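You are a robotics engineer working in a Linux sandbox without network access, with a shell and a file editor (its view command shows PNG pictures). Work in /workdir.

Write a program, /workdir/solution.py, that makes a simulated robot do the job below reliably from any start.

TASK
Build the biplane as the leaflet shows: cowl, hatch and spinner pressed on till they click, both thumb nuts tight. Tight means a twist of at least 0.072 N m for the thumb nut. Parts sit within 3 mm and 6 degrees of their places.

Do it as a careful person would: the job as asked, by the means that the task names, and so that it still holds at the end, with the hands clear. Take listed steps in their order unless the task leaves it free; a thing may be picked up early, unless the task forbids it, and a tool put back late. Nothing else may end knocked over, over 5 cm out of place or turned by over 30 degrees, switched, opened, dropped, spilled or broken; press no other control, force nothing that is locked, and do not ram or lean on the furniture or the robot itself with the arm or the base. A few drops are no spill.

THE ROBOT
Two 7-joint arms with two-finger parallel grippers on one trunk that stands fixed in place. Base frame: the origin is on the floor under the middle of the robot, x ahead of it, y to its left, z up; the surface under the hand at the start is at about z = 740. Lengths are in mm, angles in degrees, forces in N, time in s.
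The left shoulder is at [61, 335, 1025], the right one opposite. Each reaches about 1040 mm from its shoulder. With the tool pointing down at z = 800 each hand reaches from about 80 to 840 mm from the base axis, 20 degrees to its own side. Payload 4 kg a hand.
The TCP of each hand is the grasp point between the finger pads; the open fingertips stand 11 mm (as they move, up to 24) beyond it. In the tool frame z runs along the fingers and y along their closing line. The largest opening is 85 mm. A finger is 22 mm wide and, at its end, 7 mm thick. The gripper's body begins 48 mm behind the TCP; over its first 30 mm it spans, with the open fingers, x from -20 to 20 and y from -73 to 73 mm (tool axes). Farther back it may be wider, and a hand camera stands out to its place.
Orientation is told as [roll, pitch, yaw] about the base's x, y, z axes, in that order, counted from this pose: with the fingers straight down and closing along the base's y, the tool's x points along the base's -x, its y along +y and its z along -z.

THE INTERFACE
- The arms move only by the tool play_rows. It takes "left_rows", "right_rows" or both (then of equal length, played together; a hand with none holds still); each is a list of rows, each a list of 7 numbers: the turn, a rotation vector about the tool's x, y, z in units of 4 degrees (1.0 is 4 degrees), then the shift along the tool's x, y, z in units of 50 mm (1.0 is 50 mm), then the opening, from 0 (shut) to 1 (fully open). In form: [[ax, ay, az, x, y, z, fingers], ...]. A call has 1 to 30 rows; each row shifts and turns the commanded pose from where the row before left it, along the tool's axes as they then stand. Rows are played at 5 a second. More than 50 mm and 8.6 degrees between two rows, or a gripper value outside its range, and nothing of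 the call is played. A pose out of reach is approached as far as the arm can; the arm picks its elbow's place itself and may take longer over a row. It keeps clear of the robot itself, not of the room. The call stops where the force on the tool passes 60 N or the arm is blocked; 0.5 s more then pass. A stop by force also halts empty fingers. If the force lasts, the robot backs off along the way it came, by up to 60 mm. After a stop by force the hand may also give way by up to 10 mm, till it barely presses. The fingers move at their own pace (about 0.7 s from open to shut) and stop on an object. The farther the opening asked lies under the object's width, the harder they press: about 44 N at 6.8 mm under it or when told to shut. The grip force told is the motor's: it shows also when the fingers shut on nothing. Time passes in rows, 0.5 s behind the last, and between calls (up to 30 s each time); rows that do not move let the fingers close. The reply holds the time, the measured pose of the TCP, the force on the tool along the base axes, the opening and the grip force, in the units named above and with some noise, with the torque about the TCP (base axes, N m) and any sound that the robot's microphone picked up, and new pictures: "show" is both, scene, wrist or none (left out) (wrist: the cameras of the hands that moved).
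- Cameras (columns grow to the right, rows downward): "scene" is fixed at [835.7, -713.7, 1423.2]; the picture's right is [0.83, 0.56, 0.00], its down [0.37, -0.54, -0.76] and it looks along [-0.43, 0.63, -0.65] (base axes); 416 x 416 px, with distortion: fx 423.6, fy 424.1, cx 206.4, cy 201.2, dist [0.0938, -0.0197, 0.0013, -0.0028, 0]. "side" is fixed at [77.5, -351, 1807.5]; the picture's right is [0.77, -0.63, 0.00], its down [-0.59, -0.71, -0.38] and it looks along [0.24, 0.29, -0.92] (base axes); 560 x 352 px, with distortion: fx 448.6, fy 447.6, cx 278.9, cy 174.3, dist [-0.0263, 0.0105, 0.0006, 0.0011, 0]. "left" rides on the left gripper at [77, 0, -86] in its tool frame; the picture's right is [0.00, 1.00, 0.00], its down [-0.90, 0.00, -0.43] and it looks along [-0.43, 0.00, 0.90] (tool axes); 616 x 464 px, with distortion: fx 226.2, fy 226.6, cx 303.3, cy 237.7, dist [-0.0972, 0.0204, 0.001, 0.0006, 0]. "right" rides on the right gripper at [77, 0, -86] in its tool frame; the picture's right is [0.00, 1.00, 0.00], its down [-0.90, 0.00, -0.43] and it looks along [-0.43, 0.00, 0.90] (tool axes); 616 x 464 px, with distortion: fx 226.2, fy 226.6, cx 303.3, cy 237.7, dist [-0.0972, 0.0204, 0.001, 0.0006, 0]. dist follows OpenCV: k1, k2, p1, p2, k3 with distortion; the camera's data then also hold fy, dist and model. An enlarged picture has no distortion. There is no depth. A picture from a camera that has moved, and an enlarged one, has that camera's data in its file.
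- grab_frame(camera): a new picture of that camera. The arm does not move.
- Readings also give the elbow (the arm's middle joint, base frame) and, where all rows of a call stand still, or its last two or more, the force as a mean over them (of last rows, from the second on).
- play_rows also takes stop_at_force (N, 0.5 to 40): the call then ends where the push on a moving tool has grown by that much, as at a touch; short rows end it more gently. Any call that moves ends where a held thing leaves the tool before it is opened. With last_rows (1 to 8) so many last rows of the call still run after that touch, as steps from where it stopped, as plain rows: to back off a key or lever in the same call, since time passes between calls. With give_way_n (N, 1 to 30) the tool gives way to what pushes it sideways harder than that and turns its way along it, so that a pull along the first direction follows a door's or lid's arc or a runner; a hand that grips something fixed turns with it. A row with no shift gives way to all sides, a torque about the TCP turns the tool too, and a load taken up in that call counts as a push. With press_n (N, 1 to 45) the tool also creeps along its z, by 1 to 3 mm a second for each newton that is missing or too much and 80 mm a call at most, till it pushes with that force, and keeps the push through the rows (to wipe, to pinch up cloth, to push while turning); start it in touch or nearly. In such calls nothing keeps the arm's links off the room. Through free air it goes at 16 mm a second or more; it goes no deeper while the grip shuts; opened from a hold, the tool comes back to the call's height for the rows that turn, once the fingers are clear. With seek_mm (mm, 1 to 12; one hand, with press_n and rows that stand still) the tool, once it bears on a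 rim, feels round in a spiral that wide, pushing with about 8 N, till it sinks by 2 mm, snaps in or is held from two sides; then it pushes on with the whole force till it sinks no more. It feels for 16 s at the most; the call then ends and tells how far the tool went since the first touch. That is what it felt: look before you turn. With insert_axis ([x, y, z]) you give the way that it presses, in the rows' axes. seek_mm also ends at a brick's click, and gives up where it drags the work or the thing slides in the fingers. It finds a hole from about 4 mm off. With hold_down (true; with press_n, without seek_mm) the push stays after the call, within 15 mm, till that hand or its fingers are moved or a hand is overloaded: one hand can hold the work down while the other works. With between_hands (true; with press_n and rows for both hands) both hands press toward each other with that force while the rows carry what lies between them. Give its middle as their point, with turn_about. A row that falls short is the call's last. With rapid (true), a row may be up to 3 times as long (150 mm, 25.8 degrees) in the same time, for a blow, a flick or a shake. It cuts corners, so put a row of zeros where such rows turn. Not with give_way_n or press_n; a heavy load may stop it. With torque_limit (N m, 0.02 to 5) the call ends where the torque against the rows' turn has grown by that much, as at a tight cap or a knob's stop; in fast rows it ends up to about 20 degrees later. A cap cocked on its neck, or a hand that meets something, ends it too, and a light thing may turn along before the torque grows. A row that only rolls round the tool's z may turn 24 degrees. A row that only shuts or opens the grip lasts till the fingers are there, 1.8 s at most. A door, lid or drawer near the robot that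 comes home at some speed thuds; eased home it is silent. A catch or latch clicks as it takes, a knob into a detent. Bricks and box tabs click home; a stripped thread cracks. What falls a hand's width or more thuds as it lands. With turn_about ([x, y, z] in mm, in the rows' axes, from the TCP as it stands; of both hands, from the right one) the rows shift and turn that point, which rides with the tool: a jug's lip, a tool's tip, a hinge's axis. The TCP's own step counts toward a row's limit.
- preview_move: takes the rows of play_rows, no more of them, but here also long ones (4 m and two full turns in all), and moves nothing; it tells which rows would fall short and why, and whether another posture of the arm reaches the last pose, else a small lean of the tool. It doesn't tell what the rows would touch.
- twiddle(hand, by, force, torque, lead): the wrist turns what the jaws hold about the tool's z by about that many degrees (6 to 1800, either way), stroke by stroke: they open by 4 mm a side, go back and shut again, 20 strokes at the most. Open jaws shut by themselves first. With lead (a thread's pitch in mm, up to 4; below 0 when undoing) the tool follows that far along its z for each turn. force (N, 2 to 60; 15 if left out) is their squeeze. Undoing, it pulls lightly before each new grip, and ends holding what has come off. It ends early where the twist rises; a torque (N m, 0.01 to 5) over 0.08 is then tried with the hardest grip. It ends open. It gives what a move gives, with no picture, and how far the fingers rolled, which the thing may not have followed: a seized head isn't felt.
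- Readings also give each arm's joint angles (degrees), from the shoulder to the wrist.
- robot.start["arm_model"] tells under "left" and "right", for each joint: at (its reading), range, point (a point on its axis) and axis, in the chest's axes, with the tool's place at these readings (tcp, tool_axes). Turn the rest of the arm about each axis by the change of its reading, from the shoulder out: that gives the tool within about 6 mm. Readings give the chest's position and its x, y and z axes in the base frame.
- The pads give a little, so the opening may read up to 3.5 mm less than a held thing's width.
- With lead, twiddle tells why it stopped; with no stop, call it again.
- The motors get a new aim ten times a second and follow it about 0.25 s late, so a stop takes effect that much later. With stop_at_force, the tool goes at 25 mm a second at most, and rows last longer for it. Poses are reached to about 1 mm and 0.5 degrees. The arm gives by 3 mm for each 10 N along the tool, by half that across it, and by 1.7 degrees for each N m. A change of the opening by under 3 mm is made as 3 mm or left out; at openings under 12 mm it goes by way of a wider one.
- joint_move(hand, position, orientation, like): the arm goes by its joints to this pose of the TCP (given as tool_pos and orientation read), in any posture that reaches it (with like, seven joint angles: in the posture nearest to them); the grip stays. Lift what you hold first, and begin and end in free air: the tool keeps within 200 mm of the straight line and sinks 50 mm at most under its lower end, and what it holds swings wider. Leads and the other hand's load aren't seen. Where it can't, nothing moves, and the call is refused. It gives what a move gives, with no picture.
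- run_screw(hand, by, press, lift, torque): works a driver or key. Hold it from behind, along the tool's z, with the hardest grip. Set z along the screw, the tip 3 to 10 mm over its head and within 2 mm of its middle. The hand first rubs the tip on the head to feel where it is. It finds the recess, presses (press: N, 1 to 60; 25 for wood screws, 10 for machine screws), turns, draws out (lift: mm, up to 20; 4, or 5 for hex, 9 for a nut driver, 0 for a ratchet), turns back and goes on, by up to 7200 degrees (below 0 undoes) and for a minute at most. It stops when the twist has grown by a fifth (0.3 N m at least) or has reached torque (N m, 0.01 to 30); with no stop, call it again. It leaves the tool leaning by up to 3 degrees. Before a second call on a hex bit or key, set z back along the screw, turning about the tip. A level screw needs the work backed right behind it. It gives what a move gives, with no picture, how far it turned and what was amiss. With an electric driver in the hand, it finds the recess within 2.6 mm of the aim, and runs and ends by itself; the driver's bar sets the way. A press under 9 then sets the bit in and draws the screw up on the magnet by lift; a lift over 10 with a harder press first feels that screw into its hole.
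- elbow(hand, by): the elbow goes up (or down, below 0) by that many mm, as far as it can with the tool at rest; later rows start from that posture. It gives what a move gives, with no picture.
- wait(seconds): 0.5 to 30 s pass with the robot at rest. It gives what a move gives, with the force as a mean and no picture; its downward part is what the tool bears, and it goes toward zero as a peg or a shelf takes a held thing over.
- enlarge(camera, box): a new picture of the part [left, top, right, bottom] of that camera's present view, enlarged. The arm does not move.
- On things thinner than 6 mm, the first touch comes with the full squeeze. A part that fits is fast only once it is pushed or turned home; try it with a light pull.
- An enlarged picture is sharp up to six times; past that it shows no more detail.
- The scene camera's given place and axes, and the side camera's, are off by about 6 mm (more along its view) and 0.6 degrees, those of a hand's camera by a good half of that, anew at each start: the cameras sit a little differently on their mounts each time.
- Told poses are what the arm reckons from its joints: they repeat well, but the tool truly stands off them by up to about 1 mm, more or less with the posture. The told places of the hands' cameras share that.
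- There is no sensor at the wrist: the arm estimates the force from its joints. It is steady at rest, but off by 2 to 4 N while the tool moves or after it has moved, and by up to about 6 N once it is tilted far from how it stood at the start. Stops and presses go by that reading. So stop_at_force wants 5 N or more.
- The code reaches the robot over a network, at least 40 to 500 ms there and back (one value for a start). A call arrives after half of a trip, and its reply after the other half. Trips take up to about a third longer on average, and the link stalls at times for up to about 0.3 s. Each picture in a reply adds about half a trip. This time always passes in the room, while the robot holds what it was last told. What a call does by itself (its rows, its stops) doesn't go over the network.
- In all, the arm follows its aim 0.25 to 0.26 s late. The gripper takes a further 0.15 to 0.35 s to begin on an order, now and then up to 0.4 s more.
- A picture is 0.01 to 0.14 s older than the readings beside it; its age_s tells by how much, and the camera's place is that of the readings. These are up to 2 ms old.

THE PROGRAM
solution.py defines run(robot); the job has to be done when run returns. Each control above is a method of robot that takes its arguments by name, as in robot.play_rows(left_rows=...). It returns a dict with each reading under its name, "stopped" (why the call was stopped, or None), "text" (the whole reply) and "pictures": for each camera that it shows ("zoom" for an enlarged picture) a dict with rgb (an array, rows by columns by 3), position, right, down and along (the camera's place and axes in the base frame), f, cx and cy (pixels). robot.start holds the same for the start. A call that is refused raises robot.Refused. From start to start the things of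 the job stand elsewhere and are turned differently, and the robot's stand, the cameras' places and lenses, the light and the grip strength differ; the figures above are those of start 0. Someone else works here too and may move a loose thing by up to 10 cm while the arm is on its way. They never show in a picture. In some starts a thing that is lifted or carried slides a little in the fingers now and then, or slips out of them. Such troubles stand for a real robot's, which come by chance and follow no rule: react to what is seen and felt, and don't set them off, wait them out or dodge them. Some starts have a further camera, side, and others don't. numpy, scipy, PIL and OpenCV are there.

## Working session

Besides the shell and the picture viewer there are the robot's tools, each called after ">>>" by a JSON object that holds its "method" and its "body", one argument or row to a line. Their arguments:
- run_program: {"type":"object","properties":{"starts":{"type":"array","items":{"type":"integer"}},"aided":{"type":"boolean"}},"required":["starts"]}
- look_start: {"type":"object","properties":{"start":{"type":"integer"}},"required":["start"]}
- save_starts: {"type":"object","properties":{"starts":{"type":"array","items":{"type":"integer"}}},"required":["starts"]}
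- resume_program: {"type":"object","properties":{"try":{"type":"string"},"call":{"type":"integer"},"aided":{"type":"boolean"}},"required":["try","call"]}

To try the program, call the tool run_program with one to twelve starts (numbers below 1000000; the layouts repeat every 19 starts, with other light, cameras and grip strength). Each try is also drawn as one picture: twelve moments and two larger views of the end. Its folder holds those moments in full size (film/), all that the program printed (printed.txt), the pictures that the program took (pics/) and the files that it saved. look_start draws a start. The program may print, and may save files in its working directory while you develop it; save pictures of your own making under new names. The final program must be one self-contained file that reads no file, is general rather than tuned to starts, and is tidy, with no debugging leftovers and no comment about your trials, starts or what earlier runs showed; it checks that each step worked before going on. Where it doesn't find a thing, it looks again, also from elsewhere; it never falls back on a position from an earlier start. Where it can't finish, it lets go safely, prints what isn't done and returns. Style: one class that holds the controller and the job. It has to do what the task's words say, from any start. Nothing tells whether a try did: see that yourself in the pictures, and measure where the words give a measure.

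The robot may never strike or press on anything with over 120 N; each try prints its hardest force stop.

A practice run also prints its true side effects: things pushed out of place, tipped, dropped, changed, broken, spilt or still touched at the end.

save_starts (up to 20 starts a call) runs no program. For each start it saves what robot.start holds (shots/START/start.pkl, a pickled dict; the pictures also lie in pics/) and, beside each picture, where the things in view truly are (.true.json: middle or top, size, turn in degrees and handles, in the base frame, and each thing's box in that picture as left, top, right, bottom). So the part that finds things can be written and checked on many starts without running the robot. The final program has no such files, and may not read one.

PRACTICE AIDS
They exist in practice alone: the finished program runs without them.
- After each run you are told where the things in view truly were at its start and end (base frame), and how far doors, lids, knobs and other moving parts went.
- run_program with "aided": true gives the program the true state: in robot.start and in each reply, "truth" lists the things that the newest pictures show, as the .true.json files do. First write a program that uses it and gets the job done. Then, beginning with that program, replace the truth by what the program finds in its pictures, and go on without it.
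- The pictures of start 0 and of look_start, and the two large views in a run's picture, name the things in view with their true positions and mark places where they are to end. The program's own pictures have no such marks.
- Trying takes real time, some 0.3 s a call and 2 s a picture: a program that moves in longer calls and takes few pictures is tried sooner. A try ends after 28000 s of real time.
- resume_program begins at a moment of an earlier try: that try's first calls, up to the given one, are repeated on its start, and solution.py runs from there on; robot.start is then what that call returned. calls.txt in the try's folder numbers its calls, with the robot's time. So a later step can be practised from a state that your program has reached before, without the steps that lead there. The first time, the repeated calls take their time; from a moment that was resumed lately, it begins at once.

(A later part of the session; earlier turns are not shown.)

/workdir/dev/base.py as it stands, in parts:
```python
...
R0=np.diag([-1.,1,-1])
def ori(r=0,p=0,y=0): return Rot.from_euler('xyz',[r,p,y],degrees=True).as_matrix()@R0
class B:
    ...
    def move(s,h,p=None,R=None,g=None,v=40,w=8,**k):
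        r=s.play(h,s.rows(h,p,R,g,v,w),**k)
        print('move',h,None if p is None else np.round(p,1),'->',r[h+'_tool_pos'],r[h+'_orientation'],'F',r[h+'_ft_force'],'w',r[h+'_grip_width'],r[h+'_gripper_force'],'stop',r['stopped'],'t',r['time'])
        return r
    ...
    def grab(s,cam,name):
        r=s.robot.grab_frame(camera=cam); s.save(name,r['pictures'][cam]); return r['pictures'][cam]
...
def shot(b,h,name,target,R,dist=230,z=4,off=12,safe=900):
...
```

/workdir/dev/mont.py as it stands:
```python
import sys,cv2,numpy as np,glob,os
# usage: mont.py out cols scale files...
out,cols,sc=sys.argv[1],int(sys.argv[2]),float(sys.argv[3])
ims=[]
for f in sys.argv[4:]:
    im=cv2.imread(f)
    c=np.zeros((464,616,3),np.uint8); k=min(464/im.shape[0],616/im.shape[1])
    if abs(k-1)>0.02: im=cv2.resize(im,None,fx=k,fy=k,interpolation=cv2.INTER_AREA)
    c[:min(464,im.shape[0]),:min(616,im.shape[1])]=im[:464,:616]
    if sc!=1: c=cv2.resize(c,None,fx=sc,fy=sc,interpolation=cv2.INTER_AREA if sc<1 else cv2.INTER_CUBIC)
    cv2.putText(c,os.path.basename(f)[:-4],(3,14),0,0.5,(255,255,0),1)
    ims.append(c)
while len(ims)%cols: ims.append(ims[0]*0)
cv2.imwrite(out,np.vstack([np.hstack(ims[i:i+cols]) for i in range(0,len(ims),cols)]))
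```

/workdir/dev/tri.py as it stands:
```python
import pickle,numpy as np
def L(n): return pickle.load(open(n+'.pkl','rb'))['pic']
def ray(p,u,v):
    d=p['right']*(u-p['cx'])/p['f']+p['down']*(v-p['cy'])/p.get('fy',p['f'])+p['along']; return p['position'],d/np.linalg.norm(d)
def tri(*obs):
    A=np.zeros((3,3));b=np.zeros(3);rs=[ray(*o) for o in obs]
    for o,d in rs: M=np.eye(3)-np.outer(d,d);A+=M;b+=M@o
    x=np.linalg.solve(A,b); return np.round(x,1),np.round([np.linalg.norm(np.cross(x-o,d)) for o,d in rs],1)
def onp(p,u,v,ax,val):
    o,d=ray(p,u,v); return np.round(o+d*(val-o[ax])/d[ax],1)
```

```bash
cd /workdir && cat > dev/ba.py <<'E'
"""dev: parametric edge bundle adjustment"""
import numpy as np, cv2, pickle
from scipy.spatial import ConvexHull
from scipy.spatial.transform import Rotation as Rot
def rv(v): return Rot.from_rotvec(v).as_matrix()
class V:
    def __init__(s,name,cam=0,d=None):
        d=d or pickle.load(open(name+'.pkl','rb')); p=d['pic']; s.state=d.get('state'); s.name=name; s.cam=cam; s.p=p
        s.rgb=p['rgb']; s.img=cv2.GaussianBlur(p['rgb'].astype(np.float32),(0,0),0.7)
        R=np.c_[p['right'],p['down'],p['along']]; u,_,w=np.linalg.svd(R); s.R0=u@w; s.t0=np.array(p['position'],float)
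    def pose(s,c,o):
        R=s.R0@rv(c[3:]/100); t=s.t0+s.R0@c[:3]
        return rv(o[3:]/100)@R,t+o[:3]
    def proj(s,P,R,t):
        q=(P-t)@R; z=np.maximum(q[:,2],1); x=q[:,0]/z; y=q[:,1]/z; p=s.p
        if 'dist' in p:
            k1,k2,p1,p2,k3=p['dist']; r2=np.minimum(x*x+y*y,4); c=1+k1*r2+k2*r2*r2
            x,y=x*c+2*p1*x*y+p2*(r2+2*x*x),y*c+p1*(r2+2*y*y)+2*p2*x*y
        return np.c_[p['f']*x+p['cx'],p.get('fy',p['f'])*y+p['cy']]
def boxv(x0,x1,y0,y1,z0,z1): return np.array([[x,y,z] for x in(x0,x1) for y in(y0,y1) for z in(z0,z1)],float)
def loop(pts,closed=True):
    pts=[np.array(p,float) for p in pts]; return [(pts[i],pts[(i+1)%len(pts)]) for i in range(len(pts)-(0 if closed else 1))]
def rectz(x0,x1,y0,y1,z): return loop([[x0,y0,z],[x1,y0,z],[x1,y1,z],[x0,y1,z]])
def recty(x0,x1,y,z0,z1): return loop([[x0,y,z0],[x1,y,z0],[x1,y,z1],[x0,y,z1]])
def boxe(x0,x1,y0,y1,z0,z1,bottom=True): return rectz(x0,x1,y0,y1,z1)+(rectz(x0,x1,y0,y1,z0) if bottom else [])+[(np.array([x,y,z0]),np.array([x,y,z1])) for x in(x0,x1) for y in(y0,y1)]
def circ(c,r,ax=2,n=16):
    a=np.arange(n)*2*np.pi/n; P=np.tile(np.array(c,float),(n,1)); i,j=[k for k in range(3) if k!=ax]; r=r/(1-(1-np.cos(np.pi/n))*.67); P[:,i]+=r*np.cos(a); P[:,j]+=r*np.sin(a); return loop(P)
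def cylv(a,b,r,n=10):
    a,b=np.array(a,float),np.array(b,float); d=(b-a)/np.linalg.norm(b-a); u=np.cross(d,[.3,.5,.8]);u/=np.linalg.norm(u); w=np.cross(d,u)
    return np.array([e+r*(u*np.cos(t)+w*np.sin(t)) for e in(a,b) for t in np.arange(n)*2*np.pi/n])
def sil(a,b,r,eye):
    a,b=np.array(a,float),np.array(b,float); d=(b-a)/np.linalg.norm(b-a); e=eye-a; e-=d*(e@d); D=np.linalg.norm(e); e/=D; w=np.cross(d,e)
    c=min(r/D,.99); return [(a+o,b+o) for s in(1,-1) for o in [r*(e*c+s*w*np.sqrt(1-c*c))]]
def hidden(P,eye,solids,shrink=.25):
    h=np.zeros(len(P),bool); D=eye-P
    for v in solids:
        E=ConvexHull(v).equations; a=P@E[:,:3].T+E[:,3]+shrink; b=D@E[:,:3].T
        with np.errstate(all='ignore'): t=-a/b
        lo=np.where(b<0,t,-np.inf).max(1); hi=np.where(b>0,t,np.inf).min(1)
        h|=(np.maximum(lo,0)<np.minimum(hi,1))
    return h
def search(v,uv,n,R,ridge):
    st=np.arange(-R-3,R+3.01,.5); tg=np.c_[-n[:,1],n[:,0]]; prof=0
    for k in(-1.5,0,1.5):
        m=(uv[:,None]+n[:,None]*st[None,:,None]+k*tg[:,None]).astype(np.float32)
        prof=prof+cv2.remap(v.img,m[...,0],m[...,1],cv2.INTER_CUBIC,borderMode=cv2.BORDER_REPLICATE)/3
    g=np.zeros(prof.shape[:2]); g[:,2:-2]=np.linalg.norm(prof[:,4:]-prof[:,:-4],axis=2)
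    L=prof.mean(2); rg=np.zeros_like(g); rg[:,5:-5]=np.maximum(0,3*(L[:,5:-5]-np.maximum(L[:,10:],L[:,:-10])*0-(L[:,10:]+L[:,:-10])/2))
    g=np.where(ridge[:,None],rg,g)
    pk=np.zeros_like(g,bool); pk[:,1:-1]=(g[:,1:-1]>=g[:,2:])&(g[:,1:-1]>g[:,:-2])&(abs(st[1:-1])<=R)
    sc=np.sqrt(g)*pk*np.exp(-.5*(st/(R*.7))**2); i=np.clip(sc.argmax(1),1,len(st)-2); r=np.arange(len(i))
    a,b,c=g[r,i-1],g[r,i],g[r,i+1]; off=st[i]+.5*np.clip(.5*(a-c)/np.minimum(a-2*b+c,-1e-6),-.5,.5)
    return off,np.where(sc.max(1)>0,b,0)
def adjust(views,model,par,fixed=(),cams=None,ranges=(14,10,7,5,3,3,2,2),camsig=3,offsig=(.4,.1),parsig=2,verbose=True,step=7):
    keys=[k for k in par if k not in fixed]; nc=max(v.cam for v in views)+1
    x=np.r_[[par[k] for k in keys],np.zeros(6*nc) if cams is None else np.ravel(cams),np.zeros(6*len(views))].astype(float); x0=x.copy(); K=len(keys)
    sig=np.r_[[parsig]*K,([camsig]*3+[camsig*.25]*3)*nc,([offsig[0]]*3+[offsig[1]]*3)*len(views)]
    def P(x): q=dict(par); q.update(zip(keys,x[:K])); return type('P',(),q)
    for it,Rg in enumerate(ranges):
        H=np.diag(1/sig**2); g=(x0-x)/sig**2; stats=[]
        for vi,v in enumerate(views):
            ci=np.arange(K+6*v.cam,K+6*v.cam+6); oi=np.arange(K+6*nc+6*vi,K+6*nc+6*vi+6)
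            R,t=v.pose(x[ci],x[oi]); segs,ridges,solids=model(P(x),t,v); S=np.array(segs+ridges,float)
            ln=np.linalg.norm(v.proj(S[:,0],R,t)-v.proj(S[:,1],R,t),axis=1); n=np.clip((ln/step).astype(int),1,150); n[len(segs):]=100
            idx=np.repeat(np.arange(len(S)),n); fr=np.concatenate([(np.arange(k)+.8)/(k+.6) for k in n])[:,None]
            pts=lambda S:S[idx,0]*(1-fr)+S[idx,1]*fr
            Q=pts(S); uv=v.proj(Q,R,t); d=S[idx,1]-S[idx,0]; tg=v.proj(Q+d*1e-3,R,t)-uv; tg/=np.linalg.norm(tg,axis=1)[:,None]+1e-12; nr=np.c_[tg[:,1],-tg[:,0]]
            ok=(uv[:,0]>5)&(uv[:,1]>5)&(uv[:,0]<v.img.shape[1]-5)&(uv[:,1]<v.img.shape[0]-5)&((Q-t)@R[:,2]>20)
            ok[ok]=~hidden(Q[ok],t,solids)
            idx,fr,uv,nr,Q=idx[ok],fr[ok],uv[ok],nr[ok],Q[ok]
            if not len(idx): continue
            off,mag=search(v,uv,nr,Rg,idx>=len(segs))
            w=np.clip(mag/30,0,1)**2*(mag>6)/(1+(off/(Rg*.25))**2)**2/(Rg*.25)**2*.3
            cols=[];J=[]
            for k in range(K):
                xx=x.copy();xx[k]+=.01; s2,r2,_=model(P(xx),t,v); S2=np.array(s2+r2,float)
                if np.abs(S2-S).max()>0: cols.append(k); J.append(((v.proj(pts(S2),R,t)-uv)*nr).sum(1)/.01)
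            for k in np.r_[ci,oi]:
                xx=x.copy();xx[k]+=.01; cols.append(k); J.append(((v.proj(Q,*v.pose(xx[ci],xx[oi]))-uv)*nr).sum(1)/.01)
            J=np.array(J).T; H[np.ix_(cols,cols)]+=J.T@(J*w[:,None]); g[cols]+=J.T@(w*off)
            v.last=(uv,nr,off,mag); stats.append(np.median(abs(off[mag>15])) if (mag>15).any() else -1)
        x=x+np.linalg.solve(H,g)
    sd=np.sqrt(np.diag(np.linalg.inv(H)))
    out=dict(par); out.update(zip(keys,x[:K]))
    if verbose:
        print(' '.join(f'{k}={x[i]:.2f}'+('?' if sd[i]>.5 else '') for i,k in enumerate(keys))); print('cams',np.round(x[K:K+6*nc],2),'med',np.round(stats,2))
    for vi,v in enumerate(views): v.off=x[K+6*nc+6*vi:][:6]
    return out,x[K:K+6*nc].reshape(-1,6)
def overlay(views,fn,cols=3,sc=1):
    ims=[]
    for v in views:
        im=np.zeros((464,616,3),np.uint8); im[:v.rgb.shape[0],:v.rgb.shape[1]]=v.rgb[:464,:616,::-1]
        for (u,w),o,m in zip(v.last[0],v.last[2],v.last[3]): cv2.circle(im,(int(u*16),int(w*16)),16,(255,255,0) if abs(o)<.8 and m>6 else (255,0,255),-1,cv2.LINE_AA,4)
        ims.append(im)
    while len(ims)%cols: ims.append(ims[0]*0)
    cv2.imwrite(fn,cv2.resize(np.vstack([np.hstack(ims[i:i+cols]) for i in range(0,len(ims),cols)]),None,fx=sc,fy=sc,interpolation=cv2.INTER_AREA))
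E
cat > dev/fus.py <<'E'
import sys; sys.path.insert(0,'dev')
from ba import *
par=dict(X=380,Y=-65,Z=752,yaw=0,nose=-64,w=18,top=58,bot=19,f0=-54,f1=-25,fw=15.5,fz=61,fi0=-51.5,fi1=-27,fiw=10.5,r0=37,r1=87,rw=15.5,ri0=41,ri1=83,riw=9.5,
 p0=-14,p1=14,pw=32,pz=108,pb=105,sy=25,sr=2.5,sz=123,t0=95,t1=140,t2=179,tw=11.5,ts0=152,ts1=174,tsw=2.2,px=146,py=8,pr=2.3,pgz=66,
 ws0=-13,ws1=24,wsz0=22,wsz1=27,n1=-61,n2=-56,nw1=12,nw2=15.5,nz=26,gx=318,gy=-40,gs=50)
def model(p,eye,v):
    R=rv([0,0,p.yaw/100]); T=np.array([p.X,p.Y,p.Z]); e=R.T@(eye-T)
    S=rectz(p.f0,p.f1,-p.fw,p.fw,p.fz)+rectz(p.fi0,p.fi1,-p.fiw,p.fiw,p.fz)+rectz(p.r0,p.r1,-p.rw,p.rw,p.fz)+rectz(p.ri0,p.ri1,-p.riw,p.riw,p.fz)
    S+=rectz(p.p0,p.p1,-p.pw,p.pw,p.pz)+rectz(p.ts0,p.ts1,-p.tsw,p.tsw,p.top)
    if abs(e[1])>100 or e[0]<-100: S+=rectz(p.p0,p.p1,-p.pw,p.pw,p.pb)+rectz(p.f0,p.f1,-p.fw,p.fw,p.top)+rectz(p.r0,p.r1,-p.rw,p.rw,p.top)
    for s in(1,-1):
        S+=loop([[p.n2,0,p.top],[p.n2,s*p.nw2,p.top],[p.n1,s*p.nw2,p.top],[p.n1,s*p.nw1,p.top],[p.nose,s*p.nw1,p.top],[p.nose,s*p.w,p.top],[p.t0,s*p.w,p.top],[p.t1,s*p.tw,p.top],[p.t2,s*p.tw,p.top],[p.t2,0,p.top]],False)
        S+=loop([[p.nose,0,p.bot],[p.nose,s*p.w,p.bot],[p.t0,s*p.w,p.bot]],False)+loop([[p.nose,s*p.w,p.bot],[p.nose,s*p.w,p.top]],False)
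        S+=loop([[p.nose,0,p.nz],[p.nose,s*p.nw1,p.nz],[p.nose,s*p.nw1,p.top]],False)
        S+=recty(p.ws0,p.ws1,s*p.w,p.wsz0,p.wsz1)
        S+=sil([0,s*p.sy,p.pz+2],[0,s*p.sy,p.sz-2],p.sr,e)+sil([p.px,s*p.py,p.top+1],[p.px,s*p.py,p.pgz-2],p.pr,e)
    O=[boxv(p.nose,p.t0,-p.w,p.w,p.bot,p.top),boxv(p.p0,p.p1,-p.pw,p.pw,p.pb,p.pz),boxv(p.f0,p.f1,-p.fw,p.fw,p.top-1,p.fz),boxv(p.r0,p.r1,-p.rw,p.rw,p.top-1,p.fz),boxv(p.t0,p.t2,-p.tw,p.tw,45,p.top)]
    G=[([p.gx+p.gs*i,-400,752],[p.gx+p.gs*i,300,752]) for i in range(-1,5)]+[([270,p.gy+p.gs*i,752],[560,p.gy+p.gs*i,752]) for i in range(-7,7)]
    return [(R@a+T,R@b+T) for a,b in S],G,[o@R.T+T for o in O]
if __name__=='__main__':
    d='runs/005_start0/'
    views=[V(d+n) for n in 'top0 top1 top2 top3 nose side0 side1'.split()]
    from tri import *
    print([onp(views[0].p,u,v,2,752) for u,v in [(100,89),(95,211),(205,20),(105,300),(555,130)]])
    q,c=adjust(views,lambda *a:(lambda m:(m[0][:20],[],m[2]))(model(*a)),par,fixed=['Z'],ranges=(22,18,14,10,7,5,3,3),parsig=1)
    q,c=adjust(views,lambda *a:(lambda m:(m[0],[],m[2]))(model(*a)),q,fixed=['Z'],cams=c,ranges=(7,5,5,3,3,2))
    pickle.dump((q,c),open('tmp/fus.pkl','wb'))
    overlay([views[i] for i in (0,1,4,5)],'tmp/m.png',2)
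E
time python3 dev/fus.py
```

```text
[array([ 307.5, -152.6,  752. ]), array([ 356.9, -158.3,  752. ]), array([ 281.3, -107.7,  752. ]), array([ 395.4, -156.6,  752. ]), array([324.3,  38.6, 752. ])]
X=380.55 Y=-66.07 yaw=0.21 nose=-64.00? w=18.00? top=58.00? bot=19.00? f0=-52.67 f1=-26.05 fw=15.33 fz=60.30 fi0=-52.65 fi1=-26.06 fiw=10.36 r0=38.44 r1=86.30 rw=15.37 ri0=41.35 ri1=83.93 riw=9.33 p0=-15.40 p1=13.84 pw=32.57 pz=108.64? pb=105.00? sy=25.00? sr=2.50? sz=123.00? t0=95.00? t1=140.00? t2=179.00? tw=11.50? ts0=152.00? ts1=174.00? tsw=2.20? px=146.00? py=8.00? pr=2.30? pgz=66.00? ws0=-13.00? ws1=24.00? wsz0=22.00? wsz1=27.00? n1=-61.00? n2=-56.00? nw1=12.00? nw2=15.50? nz=26.00? gx=318.00? gy=-40.00? gs=50.00?
cams [-1.49  1.5  -0.91  0.07 -0.1  -0.65] med [0.13 0.06 0.15 0.26 0.12 0.14 0.17]
X=380.77 Y=-66.39 yaw=0.36 nose=-65.37 w=18.80 top=56.78 bot=19.04 f0=-53.24 f1=-26.54 fw=15.34 fz=59.81 fi0=-53.25 fi1=-26.52 fiw=10.41 r0=38.23 r1=84.85 rw=15.43 ri0=41.12 ri1=84.66 riw=9.37 p0=-15.83 p1=13.98 pw=32.81 pz=108.56? pb=105.66? sy=24.82? sr=2.45 sz=123.00? t0=93.62? t1=140.32? t2=179.11 tw=11.92 ts0=151.69 ts1=174.55 tsw=2.44 px=146.57? py=8.70 pr=1.73 pgz=66.00? ws0=-13.01? ws1=24.00? wsz0=22.25? wsz1=29.24? n1=-61.61 n2=-55.72 nw1=11.72 nw2=15.48 nz=24.44? gx=318.00? gy=-40.00? gs=50.00?
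cams [-1.33  1.58 -1.73  0.18 -0.15 -0.78] med [0.11 0.15 0.14 0.12 0.13 0.18 0.2 ]
real	0m4.766s
user	0m6.175s
sys	0m0.174s
```

View /workdir/tmp/m.png

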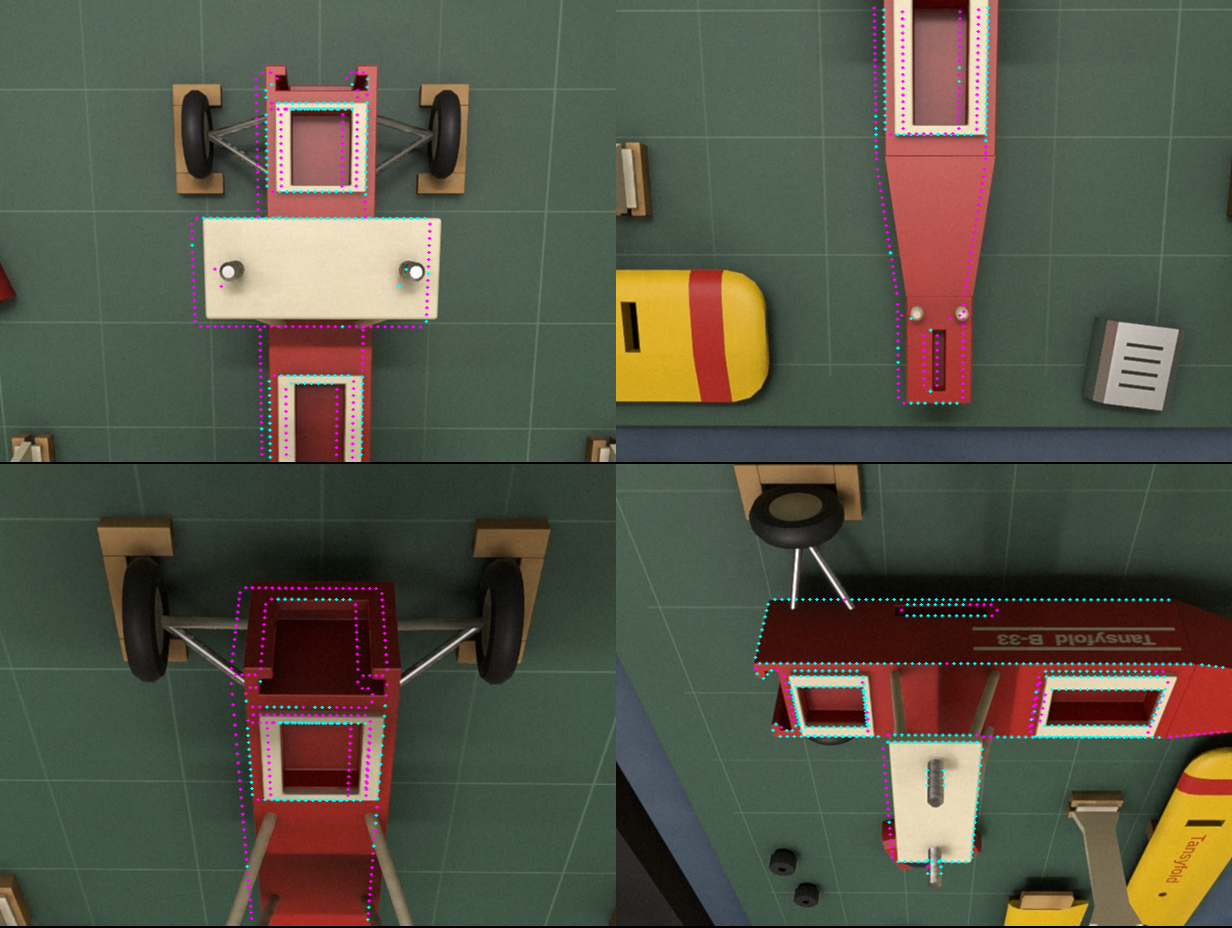

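```bash
cd /workdir && cat > tmp/t.py <<'E'
import sys; sys.path.insert(0,'dev')
from ba import *
from scipy.optimize import least_squares
d='runs/005_start0/'
t0,t1,t2,t3,no,s0,s1=[V(d+n) for n in 'top0 top1 top2 top3 nose side0 side1'.split()]
obs={'ff00':((t0,276,103),(no,261,252),(t2,451,191),(s0,186,263)),'ff11':((t0,366,191),(no,377,336),(t2,365,280),(s0,255,213)),
'pl01':((t0,440,218),(t2,340,352),(s0,274,278)),'pl10':((t0,207,318),(t2,238,107),(s0,356,398)),
'studL':((t0,416,272),(t2,287,329)),'studR':((t0,228,272),(t2,287,132)),
'rf11':((t1,369,134),(t3,411,282),(s1,344,215)),'rf10':((t1,279,134),(t3,413,192),(s1,340,275)),
'tail':((t1,355,403),(t3,147,269),(s1,598,221)),'peg':((t1,346,314),(t3,240,259),(s1,507,243)),'nose':((t0,377,66),(no,400,206),(s0,139,200)),'noseb':((no,394,118),(s0,153,137)),
'ws0':((s0,278,143),(s1,78,142)),'ws1':((s0,372,151),(s1,172,150))}
def f(x):
    r=[]
    for i,o in enumerate(obs.values()):
        for v,a,b in o: r+=list(v.proj(x[6+3*i:9+3*i][None],*v.pose(x[:6],np.zeros(6)))[0]-[a,b])
    return np.r_[r,x[:3]/4,x[3:6]/.8]
s=least_squares(f,np.r_[np.zeros(6),np.tile([400,-65,800.],len(obs))],loss='soft_l1')
print(np.round(s.x[:6],2),np.std(s.fun))
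for k,p in zip(obs,s.x[6:].reshape(-1,3)): print(k,np.round(p-[380,-65,752],1))
from tri import *
for u,v in [(100,89),(95,211),(205,20),(105,322),(555,130)]:
    R,t=t0.pose(s.x[:6],np.zeros(6)); dd=R@[(u-t0.p['cx'])/t0.p['f'],(v-t0.p['cy'])/t0.p['f'],1]; print(np.round(t+dd*(752-t[2])/dd[2],1))
E
python3 tmp/t.py
```

```text
[-3.42  4.09 -9.51 -0.09  0.12 -1.09] 0.9721934248685362
ff00 [-54.1 -15.4  63.2]
ff11 [-25.1  15.7  63.7]
pl01 [-14.6  33.2 112.7]
pl10 [ 14.2 -32.8 113.3]
studL [  0.2  25.5 122.3]
studR [  0.5 -25.  124.4]
rf11 [86.6 16.  62.9]
rf10 [ 86.9 -15.2  63.3]
tail [182.9  13.   59.7]
peg [148.1   8.7  68. ]
nose [-66.7  18.7  60.8]
noseb [-67.3  18.8  23.1]
ws0 [-16.8  21.7  30.8]
ws1 [19.8 20.4 33. ]
[ 308.5 -160.2  752. ]
[ 359.7 -165.5  752. ]
[ 280.9 -114.   752. ]
[ 409.8 -163.9  752. ]
[323.8  37.9 752. ]
```

```bash
cd /workdir && cat > tmp/t.py <<'E'
import sys; sys.path.insert(0,'dev')
from fus import *
d='runs/005_start0/'
views=[V(d+n) for n in 'top0 top1 top2 top3 nose side0 side1'.split()]
par.update(Y=-64.8,top=58,fz=61,pz=111,pb=108,sz=122,nose=-66.5,t2=182,w=19,bot=20,gx=310,gy=-65,p0=-14.5,p1=14.5,pw=33,px=148,py=8.5,t1=142,tw=12,ts0=154,ts1=177,ws0=-16,ws1=21,wsz0=24,wsz1=30,n1=-63,n2=-57.5,nz=26,r0=37.5,r1=86.5,ri0=41,ri1=83,fi0=-52,fi1=-27)
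c=np.array([[-2.9,4.09,-7.3,-.09,.12,-1.09]])
q,c=adjust(views,model,par,fixed=['Z','gs'],cams=c,ranges=(6,6,5,4,3,3),parsig=1,camsig=4)
q,c=adjust(views,model,q,fixed=['Z','gs'],cams=c,ranges=(5,4,3,3,2,2),camsig=4)
print(np.round([v.off for v in views],2))
pickle.dump((q,c),open('tmp/fus.pkl','wb'))
overlay([views[i] for i in (0,1,4,5)],'tmp/m.png',2)
E
python3 tmp/t.py
```

```text
X=379.75 Y=-64.57 yaw=-0.03 nose=-65.94 w=18.89 top=59.84 bot=22.05 f0=-54.06 f1=-25.00 fw=15.68 fz=60.51 fi0=-52.10 fi1=-27.00 fiw=10.59 r0=37.84? r1=86.90 rw=15.63 ri0=40.81 ri1=83.97 riw=9.53 p0=-14.33 p1=13.94 pw=33.35 pz=109.19 pb=109.12 sy=24.63 sr=2.51 sz=122.00? t0=95.44? t1=142.62? t2=181.94 tw=11.98 ts0=154.33 ts1=177.32 tsw=2.48 px=147.82 py=8.08 pr=2.12 pgz=66.00? ws0=-16.03? ws1=21.00? wsz0=22.26 wsz1=29.32? n1=-62.96 n2=-58.09 nw1=11.68 nw2=15.53 nz=26.00? gx=308.44 gy=-64.79
cams [-1.82  3.13 -5.62 -0.1  -0.56 -0.52] med [0.21 0.13 0.19 0.12 0.43 0.23 0.35]
X=379.46 Y=-64.49 yaw=-0.03 nose=-65.77 w=18.90 top=59.86 bot=22.14 f0=-53.87 f1=-24.82 fw=15.64 fz=60.42 fi0=-51.98 fi1=-26.79 fiw=10.60 r0=37.98 r1=87.06 rw=15.63 ri0=41.04 ri1=84.18 riw=9.54 p0=-14.13 p1=14.17 pw=33.37 pz=109.11 pb=109.12 sy=24.03 sr=2.45 sz=122.00? t0=95.69 t1=143.18? t2=182.16 tw=11.98 ts0=154.57 ts1=177.59 tsw=2.49 px=148.03 py=8.07 pr=2.12 pgz=66.00? ws0=-16.09? ws1=21.00? wsz0=22.15 wsz1=28.89 n1=-62.67 n2=-57.94 nw1=11.75 nw2=15.51 nz=26.00? gx=308.33 gy=-64.69
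cams [-1.8   3.12 -5.7  -0.1  -0.56 -0.52] med [0.17 0.11 0.18 0.11 0.38 0.16 0.2 ]
[[-0.32 -0.21  0.12  0.07 -0.01 -0.02]
 [-0.09 -0.24  0.31 -0.    0.02  0.  ]
 [ 0.01  0.34  0.01  0.1  -0.   -0.  ]
 [ 0.02  0.01  0.15  0.08  0.02 -0.  ]
 [ 0.22  0.3  -0.06  0.07  0.05  0.01]
 [ 0.15  0.01 -0.36  0.08  0.11 -0.04]
 [ 0.03 -0.23  0.    0.04  0.04 -0.02]]
```

View /workdir/tmp/m.png

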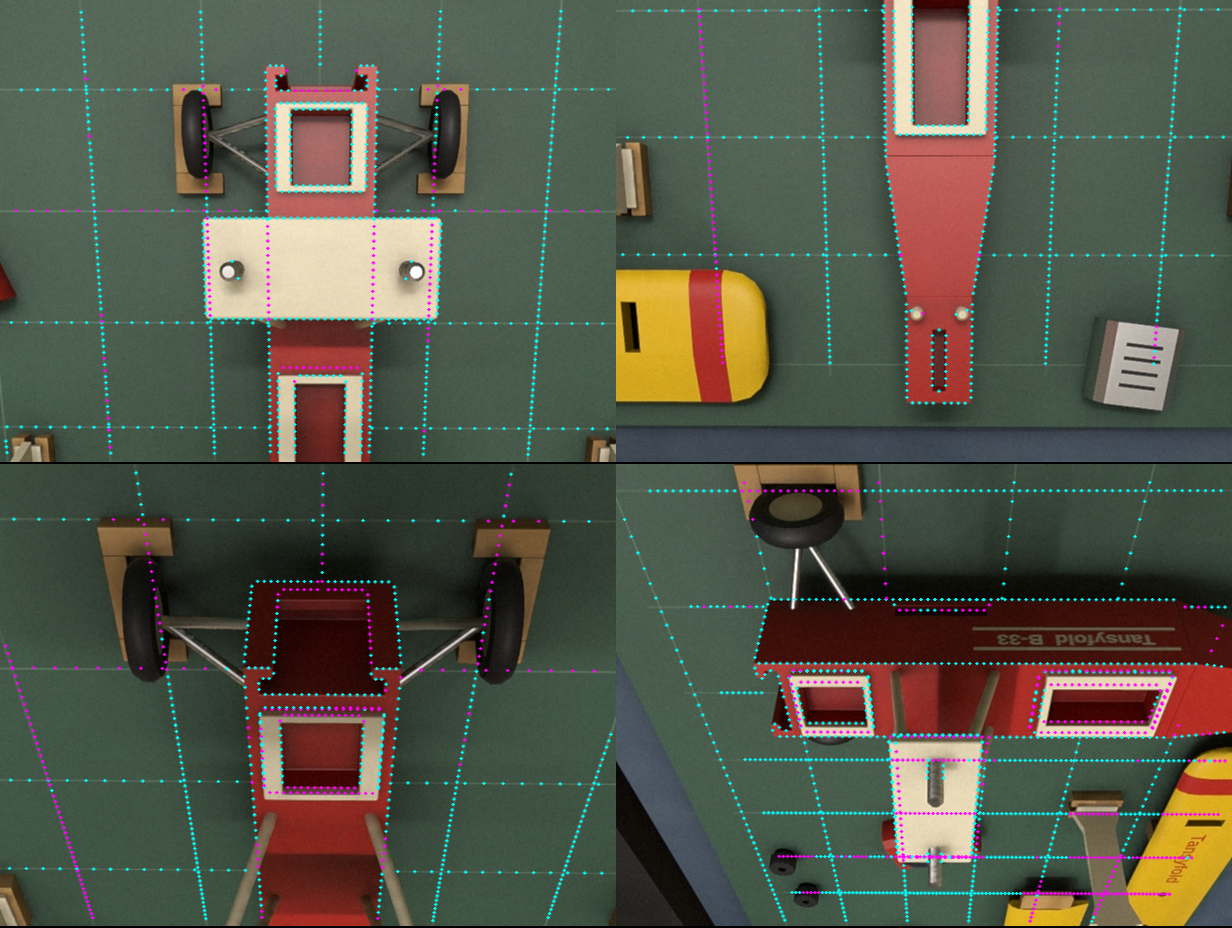

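```bash
cd /workdir && cat > tmp/t.py <<'E'
import sys; sys.path.insert(0,'dev')
from fus import *
d='runs/005_start0/'
views=[V(d+n) for n in 'top0 top1 top2 top3 nose side0 side1'.split()]
q,c=pickle.load(open('tmp/fus.pkl','rb'))
q.update(fz=63,pz=112,pb=109,wsz0=26,wsz1=32,pw=33,p0=-14,p1=14,fw=15.5,rw=15.5,sy=25,nz=28,ws0=-17,ws1=19,sz=128,pgz=68)
q,c=adjust(views,model,q,fixed=['Z','gs'],cams=c,ranges=(5,4,3,3,3,3),camsig=4)
q,c=adjust(views,model,q,fixed=['Z','gs'],cams=c,ranges=(3,3,2,2),camsig=4)
print(np.round([v.off for v in views],2))
pickle.dump((q,c),open('tmp/fus2.pkl','wb'))
overlay([views[i] for i in (4,5)],'tmp/m.png',2)
E
python3 tmp/t.py
```

```text
X=379.45 Y=-64.55 yaw=-0.03 nose=-65.75 w=18.90 top=59.87 bot=22.12 f0=-53.38 f1=-24.55 fw=15.48 fz=62.86 fi0=-51.47 fi1=-26.53 fiw=10.47 r0=38.35? r1=87.49 rw=15.49 ri0=40.56 ri1=84.48 riw=9.43 p0=-13.98 p1=13.88 pw=32.92 pz=111.64 pb=108.66 sy=23.97 sr=2.46 sz=128.00? t0=95.65? t1=143.20? t2=182.16 tw=11.98 ts0=154.58 ts1=177.58 tsw=2.48 px=147.98 py=8.03 pr=2.15 pgz=68.00? ws0=-16.76? ws1=19.05? wsz0=25.34 wsz1=32.33 n1=-62.67 n2=-57.92 nw1=11.72 nw2=15.50 nz=28.00? gx=308.34 gy=-64.75
cams [-1.82  3.14 -5.66 -0.09 -0.56 -0.52] med [0.18 0.13 0.17 0.13 0.32 0.15 0.19]
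X=379.43 Y=-64.50 yaw=-0.02 nose=-65.84 w=18.89 top=59.90 bot=22.15 f0=-53.37 f1=-24.54 fw=15.43 fz=62.87 fi0=-51.46 fi1=-26.52 fiw=10.47 r0=38.49 r1=87.48 rw=15.49 ri0=40.56 ri1=84.48 riw=9.43 p0=-13.96 p1=13.90 pw=32.91 pz=111.64 pb=108.69 sy=23.91 sr=2.46 sz=128.00? t0=95.68 t1=143.21? t2=182.16 tw=11.97 ts0=154.58 ts1=177.59 tsw=2.49 px=147.94 py=8.03 pr=2.13 pgz=68.00? ws0=-16.60? ws1=19.05? wsz0=25.33 wsz1=32.35 n1=-62.67 n2=-57.96 nw1=11.82 nw2=15.51 nz=28.00? gx=308.30 gy=-64.69
cams [-1.83  3.15 -5.67 -0.09 -0.55 -0.52] med [0.15 0.11 0.18 0.11 0.36 0.14 0.18]
[[-0.28 -0.19  0.06  0.08  0.   -0.02]
 [-0.12 -0.21  0.3  -0.    0.02 -0.01]
 [ 0.05  0.3  -0.01  0.11  0.02 -0.  ]
 [-0.01 -0.01  0.17  0.09  0.02  0.  ]
 [ 0.23  0.31 -0.09  0.05  0.05  0.  ]
 [ 0.06  0.03 -0.28  0.09  0.1  -0.04]
 [ 0.08 -0.23  0.05  0.05  0.06 -0.03]]
```

View /workdir/tmp/m.png

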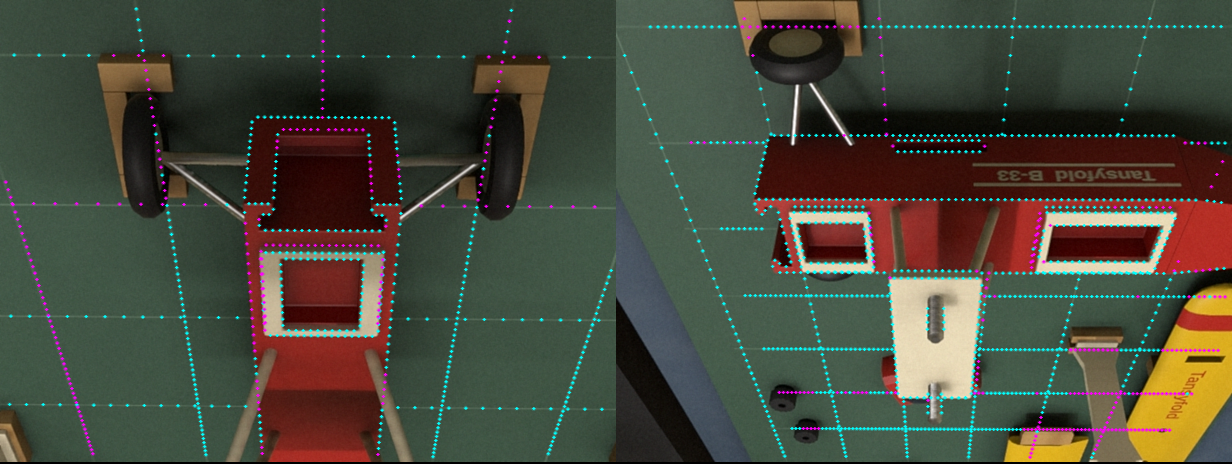

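```bash
cd /workdir && sed -i "s/        print('move',h/        if p is not None and np.linalg.norm(np.array(r[h+'_tool_pos'])-p)>3 or s.verbose: print('move',h/; s/s.n=0/s.verbose=False/" dev/base.py && cat > dev/e4.py <<'E'
def run(robot):
    b=B(robot); o=np.array([100,100,0])
    b.move('right',[450,-450,1071],ori())
    h='left'
    T=ori(0,13.6,0); S=ori(0,-25,0); Y=ori(0,-35,-90); N=ori(0,-35,90)
    L=[('motor',[337,170,768],5,210),('prop',[359,270,775],5,210),('tail',[464,240,766],3.5,210),('lw',[543,232,768],3,220),('fin',[545,114,781],4.5,220),('strut',[476,70,797],4,240)]
    for R,n in((T,'T'),(S,'S')):
        for nm,p,z,d in L: shot(b,h,'L'+nm+n,o+p,R,z=z,dist=d)
    b.move(h,[550,300,1000],ori())
    for nm,p,z,d in L: shot(b,h,'L'+nm+'N',o+p,N,z=z,dist=d,safe=950)
    shot(b,h,'LfusT',o+[370,-65,810],T,z=3,safe=950)
    shot(b,h,'LfusN',o+[380,-65,790],N,z=4,dist=270,safe=950)
    shot(b,h,'LfusN2',o+[520,-65,810],N,z=5,dist=270,safe=950)
    b.move(h,[550,400,1000],ori())
    h='right'
    L=[('spin',[319,-405,781],5,200),('hatch',[266,-297,766],5,200),('batt',[395,-344,766],5,200),('cowl',[238,-145,762],5,200),('nut',[455,-240,760],5,220),('rw',[463,-361,768],3,220),('uw',[543,-305,768],1.7,230)]
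    for nm,p,z,d in L: shot(b,h,'R'+nm+'T',o+p,T,z=z,dist=d)
    shot(b,h,'RfusT',o+[370,-65,810],T,z=3,safe=950)
    for nm,p,z,d in L: shot(b,h,'R'+nm+'Y',o+p,Y,z=z,dist=d,safe=950)
    shot(b,h,'RfusY',o+[380,-65,790],Y,z=4,dist=270,safe=950)
    shot(b,h,'RuwY2',o+[543,-420,768],Y,z=4,dist=220,safe=950)
    b.move(h,[500,-200,1000],ori())
    for g in (1,.7,.45,.22,.05,0):
        b.move(h,g=g); b.last=robot.wait(seconds=1); b.grab(h,f'grip{g}'); print(g,b.last['right_grip_width'],b.last['right_gripper_force'],b.last['right_tool_pos'])
E
cat dev/base.py dev/e4.py > solution.py
```

```text
(no output)
```

>>> {"method": "run_program", "body": {
  "starts": [6]
}}

```text
start 6: the program ran to its end; ended at 237 s after 203 calls; force stops 0; side effects: none; picture: runs/007_start6/film.png
truly, at the start (base frame, mm): lower wing middle [643.0, 332.0, 768.0], turned -90.0 degrees; lower wing middle [563.0, -261.0, 768.0], turned -90.0 degrees; wing strut middle [576.0, 170.0, 799.0], turned -90.0 degrees; wing strut middle [576.0, -100.0, 799.0], turned -90.0 degrees; upper wing middle [643.0, -205.0, 768.0], turned -90.0 degrees; tailplane middle [564.0, 340.0, 766.0], turned -90.0 degrees; tail fin middle [645.0, 214.0, 781.0], turned -90.0 degrees; micro receiver middle [484.0, 351.0, 762.0], turned -180.0 degrees; two-cell battery middle [495.0, -244.0, 764.0], turned 165.0 degrees; nose motor middle [437.0, 270.0, 768.0], turned -90.0 degrees; small propeller middle [459.0, 370.0, 782.0], turned -90.0 degrees; thumb nut middle [531.0, -132.0, 758.0], turned 178.0 degrees; thumb nut middle [577.0, -146.0, 758.0], turned 142.0 degrees; top cowl middle [338.0, -45.0, 761.0], turned 53.0 degrees; canopy hatch middle [366.0, -197.0, 766.0],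 turned -116.0 degrees; spinner cone middle [419.0, -305.0, 781.0], turned -90.0 degrees
truly, at the end (base frame, mm): lower wing middle [643.0, 332.0, 768.0], turned -90.0 degrees; lower wing middle [563.0, -261.0, 768.0], turned -90.0 degrees; wing strut middle [576.0, 170.0, 799.0], turned -90.0 degrees; wing strut middle [576.0, -100.0, 799.0], turned -90.0 degrees; upper wing middle [643.0, -205.0, 768.0], turned -90.0 degrees; tailplane middle [564.0, 340.0, 766.0], turned -90.0 degrees; tail fin middle [645.0, 214.0, 781.0], turned -90.0 degrees; micro receiver middle [484.0, 351.0, 762.0], turned -180.0 degrees; two-cell battery middle [495.0, -244.0, 764.0], turned 165.0 degrees; nose motor middle [437.0, 270.0, 768.0], turned -90.0 degrees; small propeller middle [459.0, 370.0, 782.0], turned -90.0 degrees; thumb nut middle [531.0, -132.0, 758.0], turned 178.0 degrees; thumb nut middle [577.0, -146.0, 758.0], turned 142.0 degrees; top cowl middle [338.0, -45.0, 761.0], turned 53.0 degrees; canopy hatch middle [366.0, -197.0, 766.0], turned -116.0 degrees; spinner cone middle [419.0, -305.0, 781.0], turned -90.0 degrees
move left [699.6 214.  900. ] -> [698.0, 265.8, 899.4] [0.5, 13.6, -0.2] F [-1.0, -0.2, 0.2] w 85.2 0.0 stop None t 25.3
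move left [699.6 214.  899.3] -> [698.4, 222.1, 898.2] [-0.2, 12.6, -0.2] F [0.6, -0.4, 0.8] w 85.2 0.1 stop None t 31.3
move left [480.1 -54.5 950. ] -> [480.0, -54.5, 942.2] [0.2, -35.0, 90.2] F [0.3, -2.1, 1.1] w 85.2 0.1 stop None t 110.3
move left [620.  -55.1 962.3] -> [483.7, -53.8, 942.7] [0.2, -34.9, 90.2] F [-0.4, -1.2, -0.3] w 85.2 0.0 stop None t 111.2
move left [ 550  400 1000] -> [551.9, 398.9, 997.9] [-0.4, -0.3, -0.3] F [-0.2, -0.5, 0.8] w 85.2 0.1 stop None t 116.8
move right [ 697.6 -205.   900. ] -> [690.6, -209.4, 899.4] [0.1, 13.6, -0.3] F [-1.3, -0.8, 0.1] w 85.2 0.1 stop None t 149.8
move right [ 697.6 -205.   896.3] -> [690.7, -209.6, 899.4] [0.1, 13.6, -0.3] F [-1.3, -0.7, 0.0] w 85.2 0.1 stop None t 150.7
move right [ 690.7 -209.6  950. ] -> [688.9, -209.6, 915.5] [0.0, 13.1, -0.3] F [-0.9, -0.9, -1.8] w 85.2 0.0 stop None t 157.2
move right [480.  125.1 950. ] -> [556.2, -2.6, 948.1] [0.1, -35.1, -90.0] F [-1.0, 1.0, 0.7] w 85.2 0.0 stop None t 206.0
move right [480.  125.1 942.3] -> [542.1, 17.3, 947.2] [1.4, -34.6, -90.2] F [-2.2, 0.8, -1.9] w 85.2 0.0 stop None t 207.0
1 85.2 0.0 [500.0, -199.3, 999.7]
0.7 59.2 0.1 [500.0, -199.3, 999.7]
0.45 38.4 0.1 [500.1, -199.3, 999.7]
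0.22 18.4 0.0 [500.0, -199.3, 999.7]
0.05 4.3 0.1 [500.0, -199.3, 999.7]
0 0.0 25.2 [500.0, -199.3, 999.7]
```

```bash
cd /workdir; d=$(ls -d runs/* | tail -1); python3 dev/mont.py tmp/m.png 4 0.62 $d/L{motor,prop,tail,lw,fin,strut}N.png $d/L{prop,lw}S.png $d/LfusN*.png $d/R*Y*.png $d/grip{0.45,0}.png
```

```text
(no output)
```

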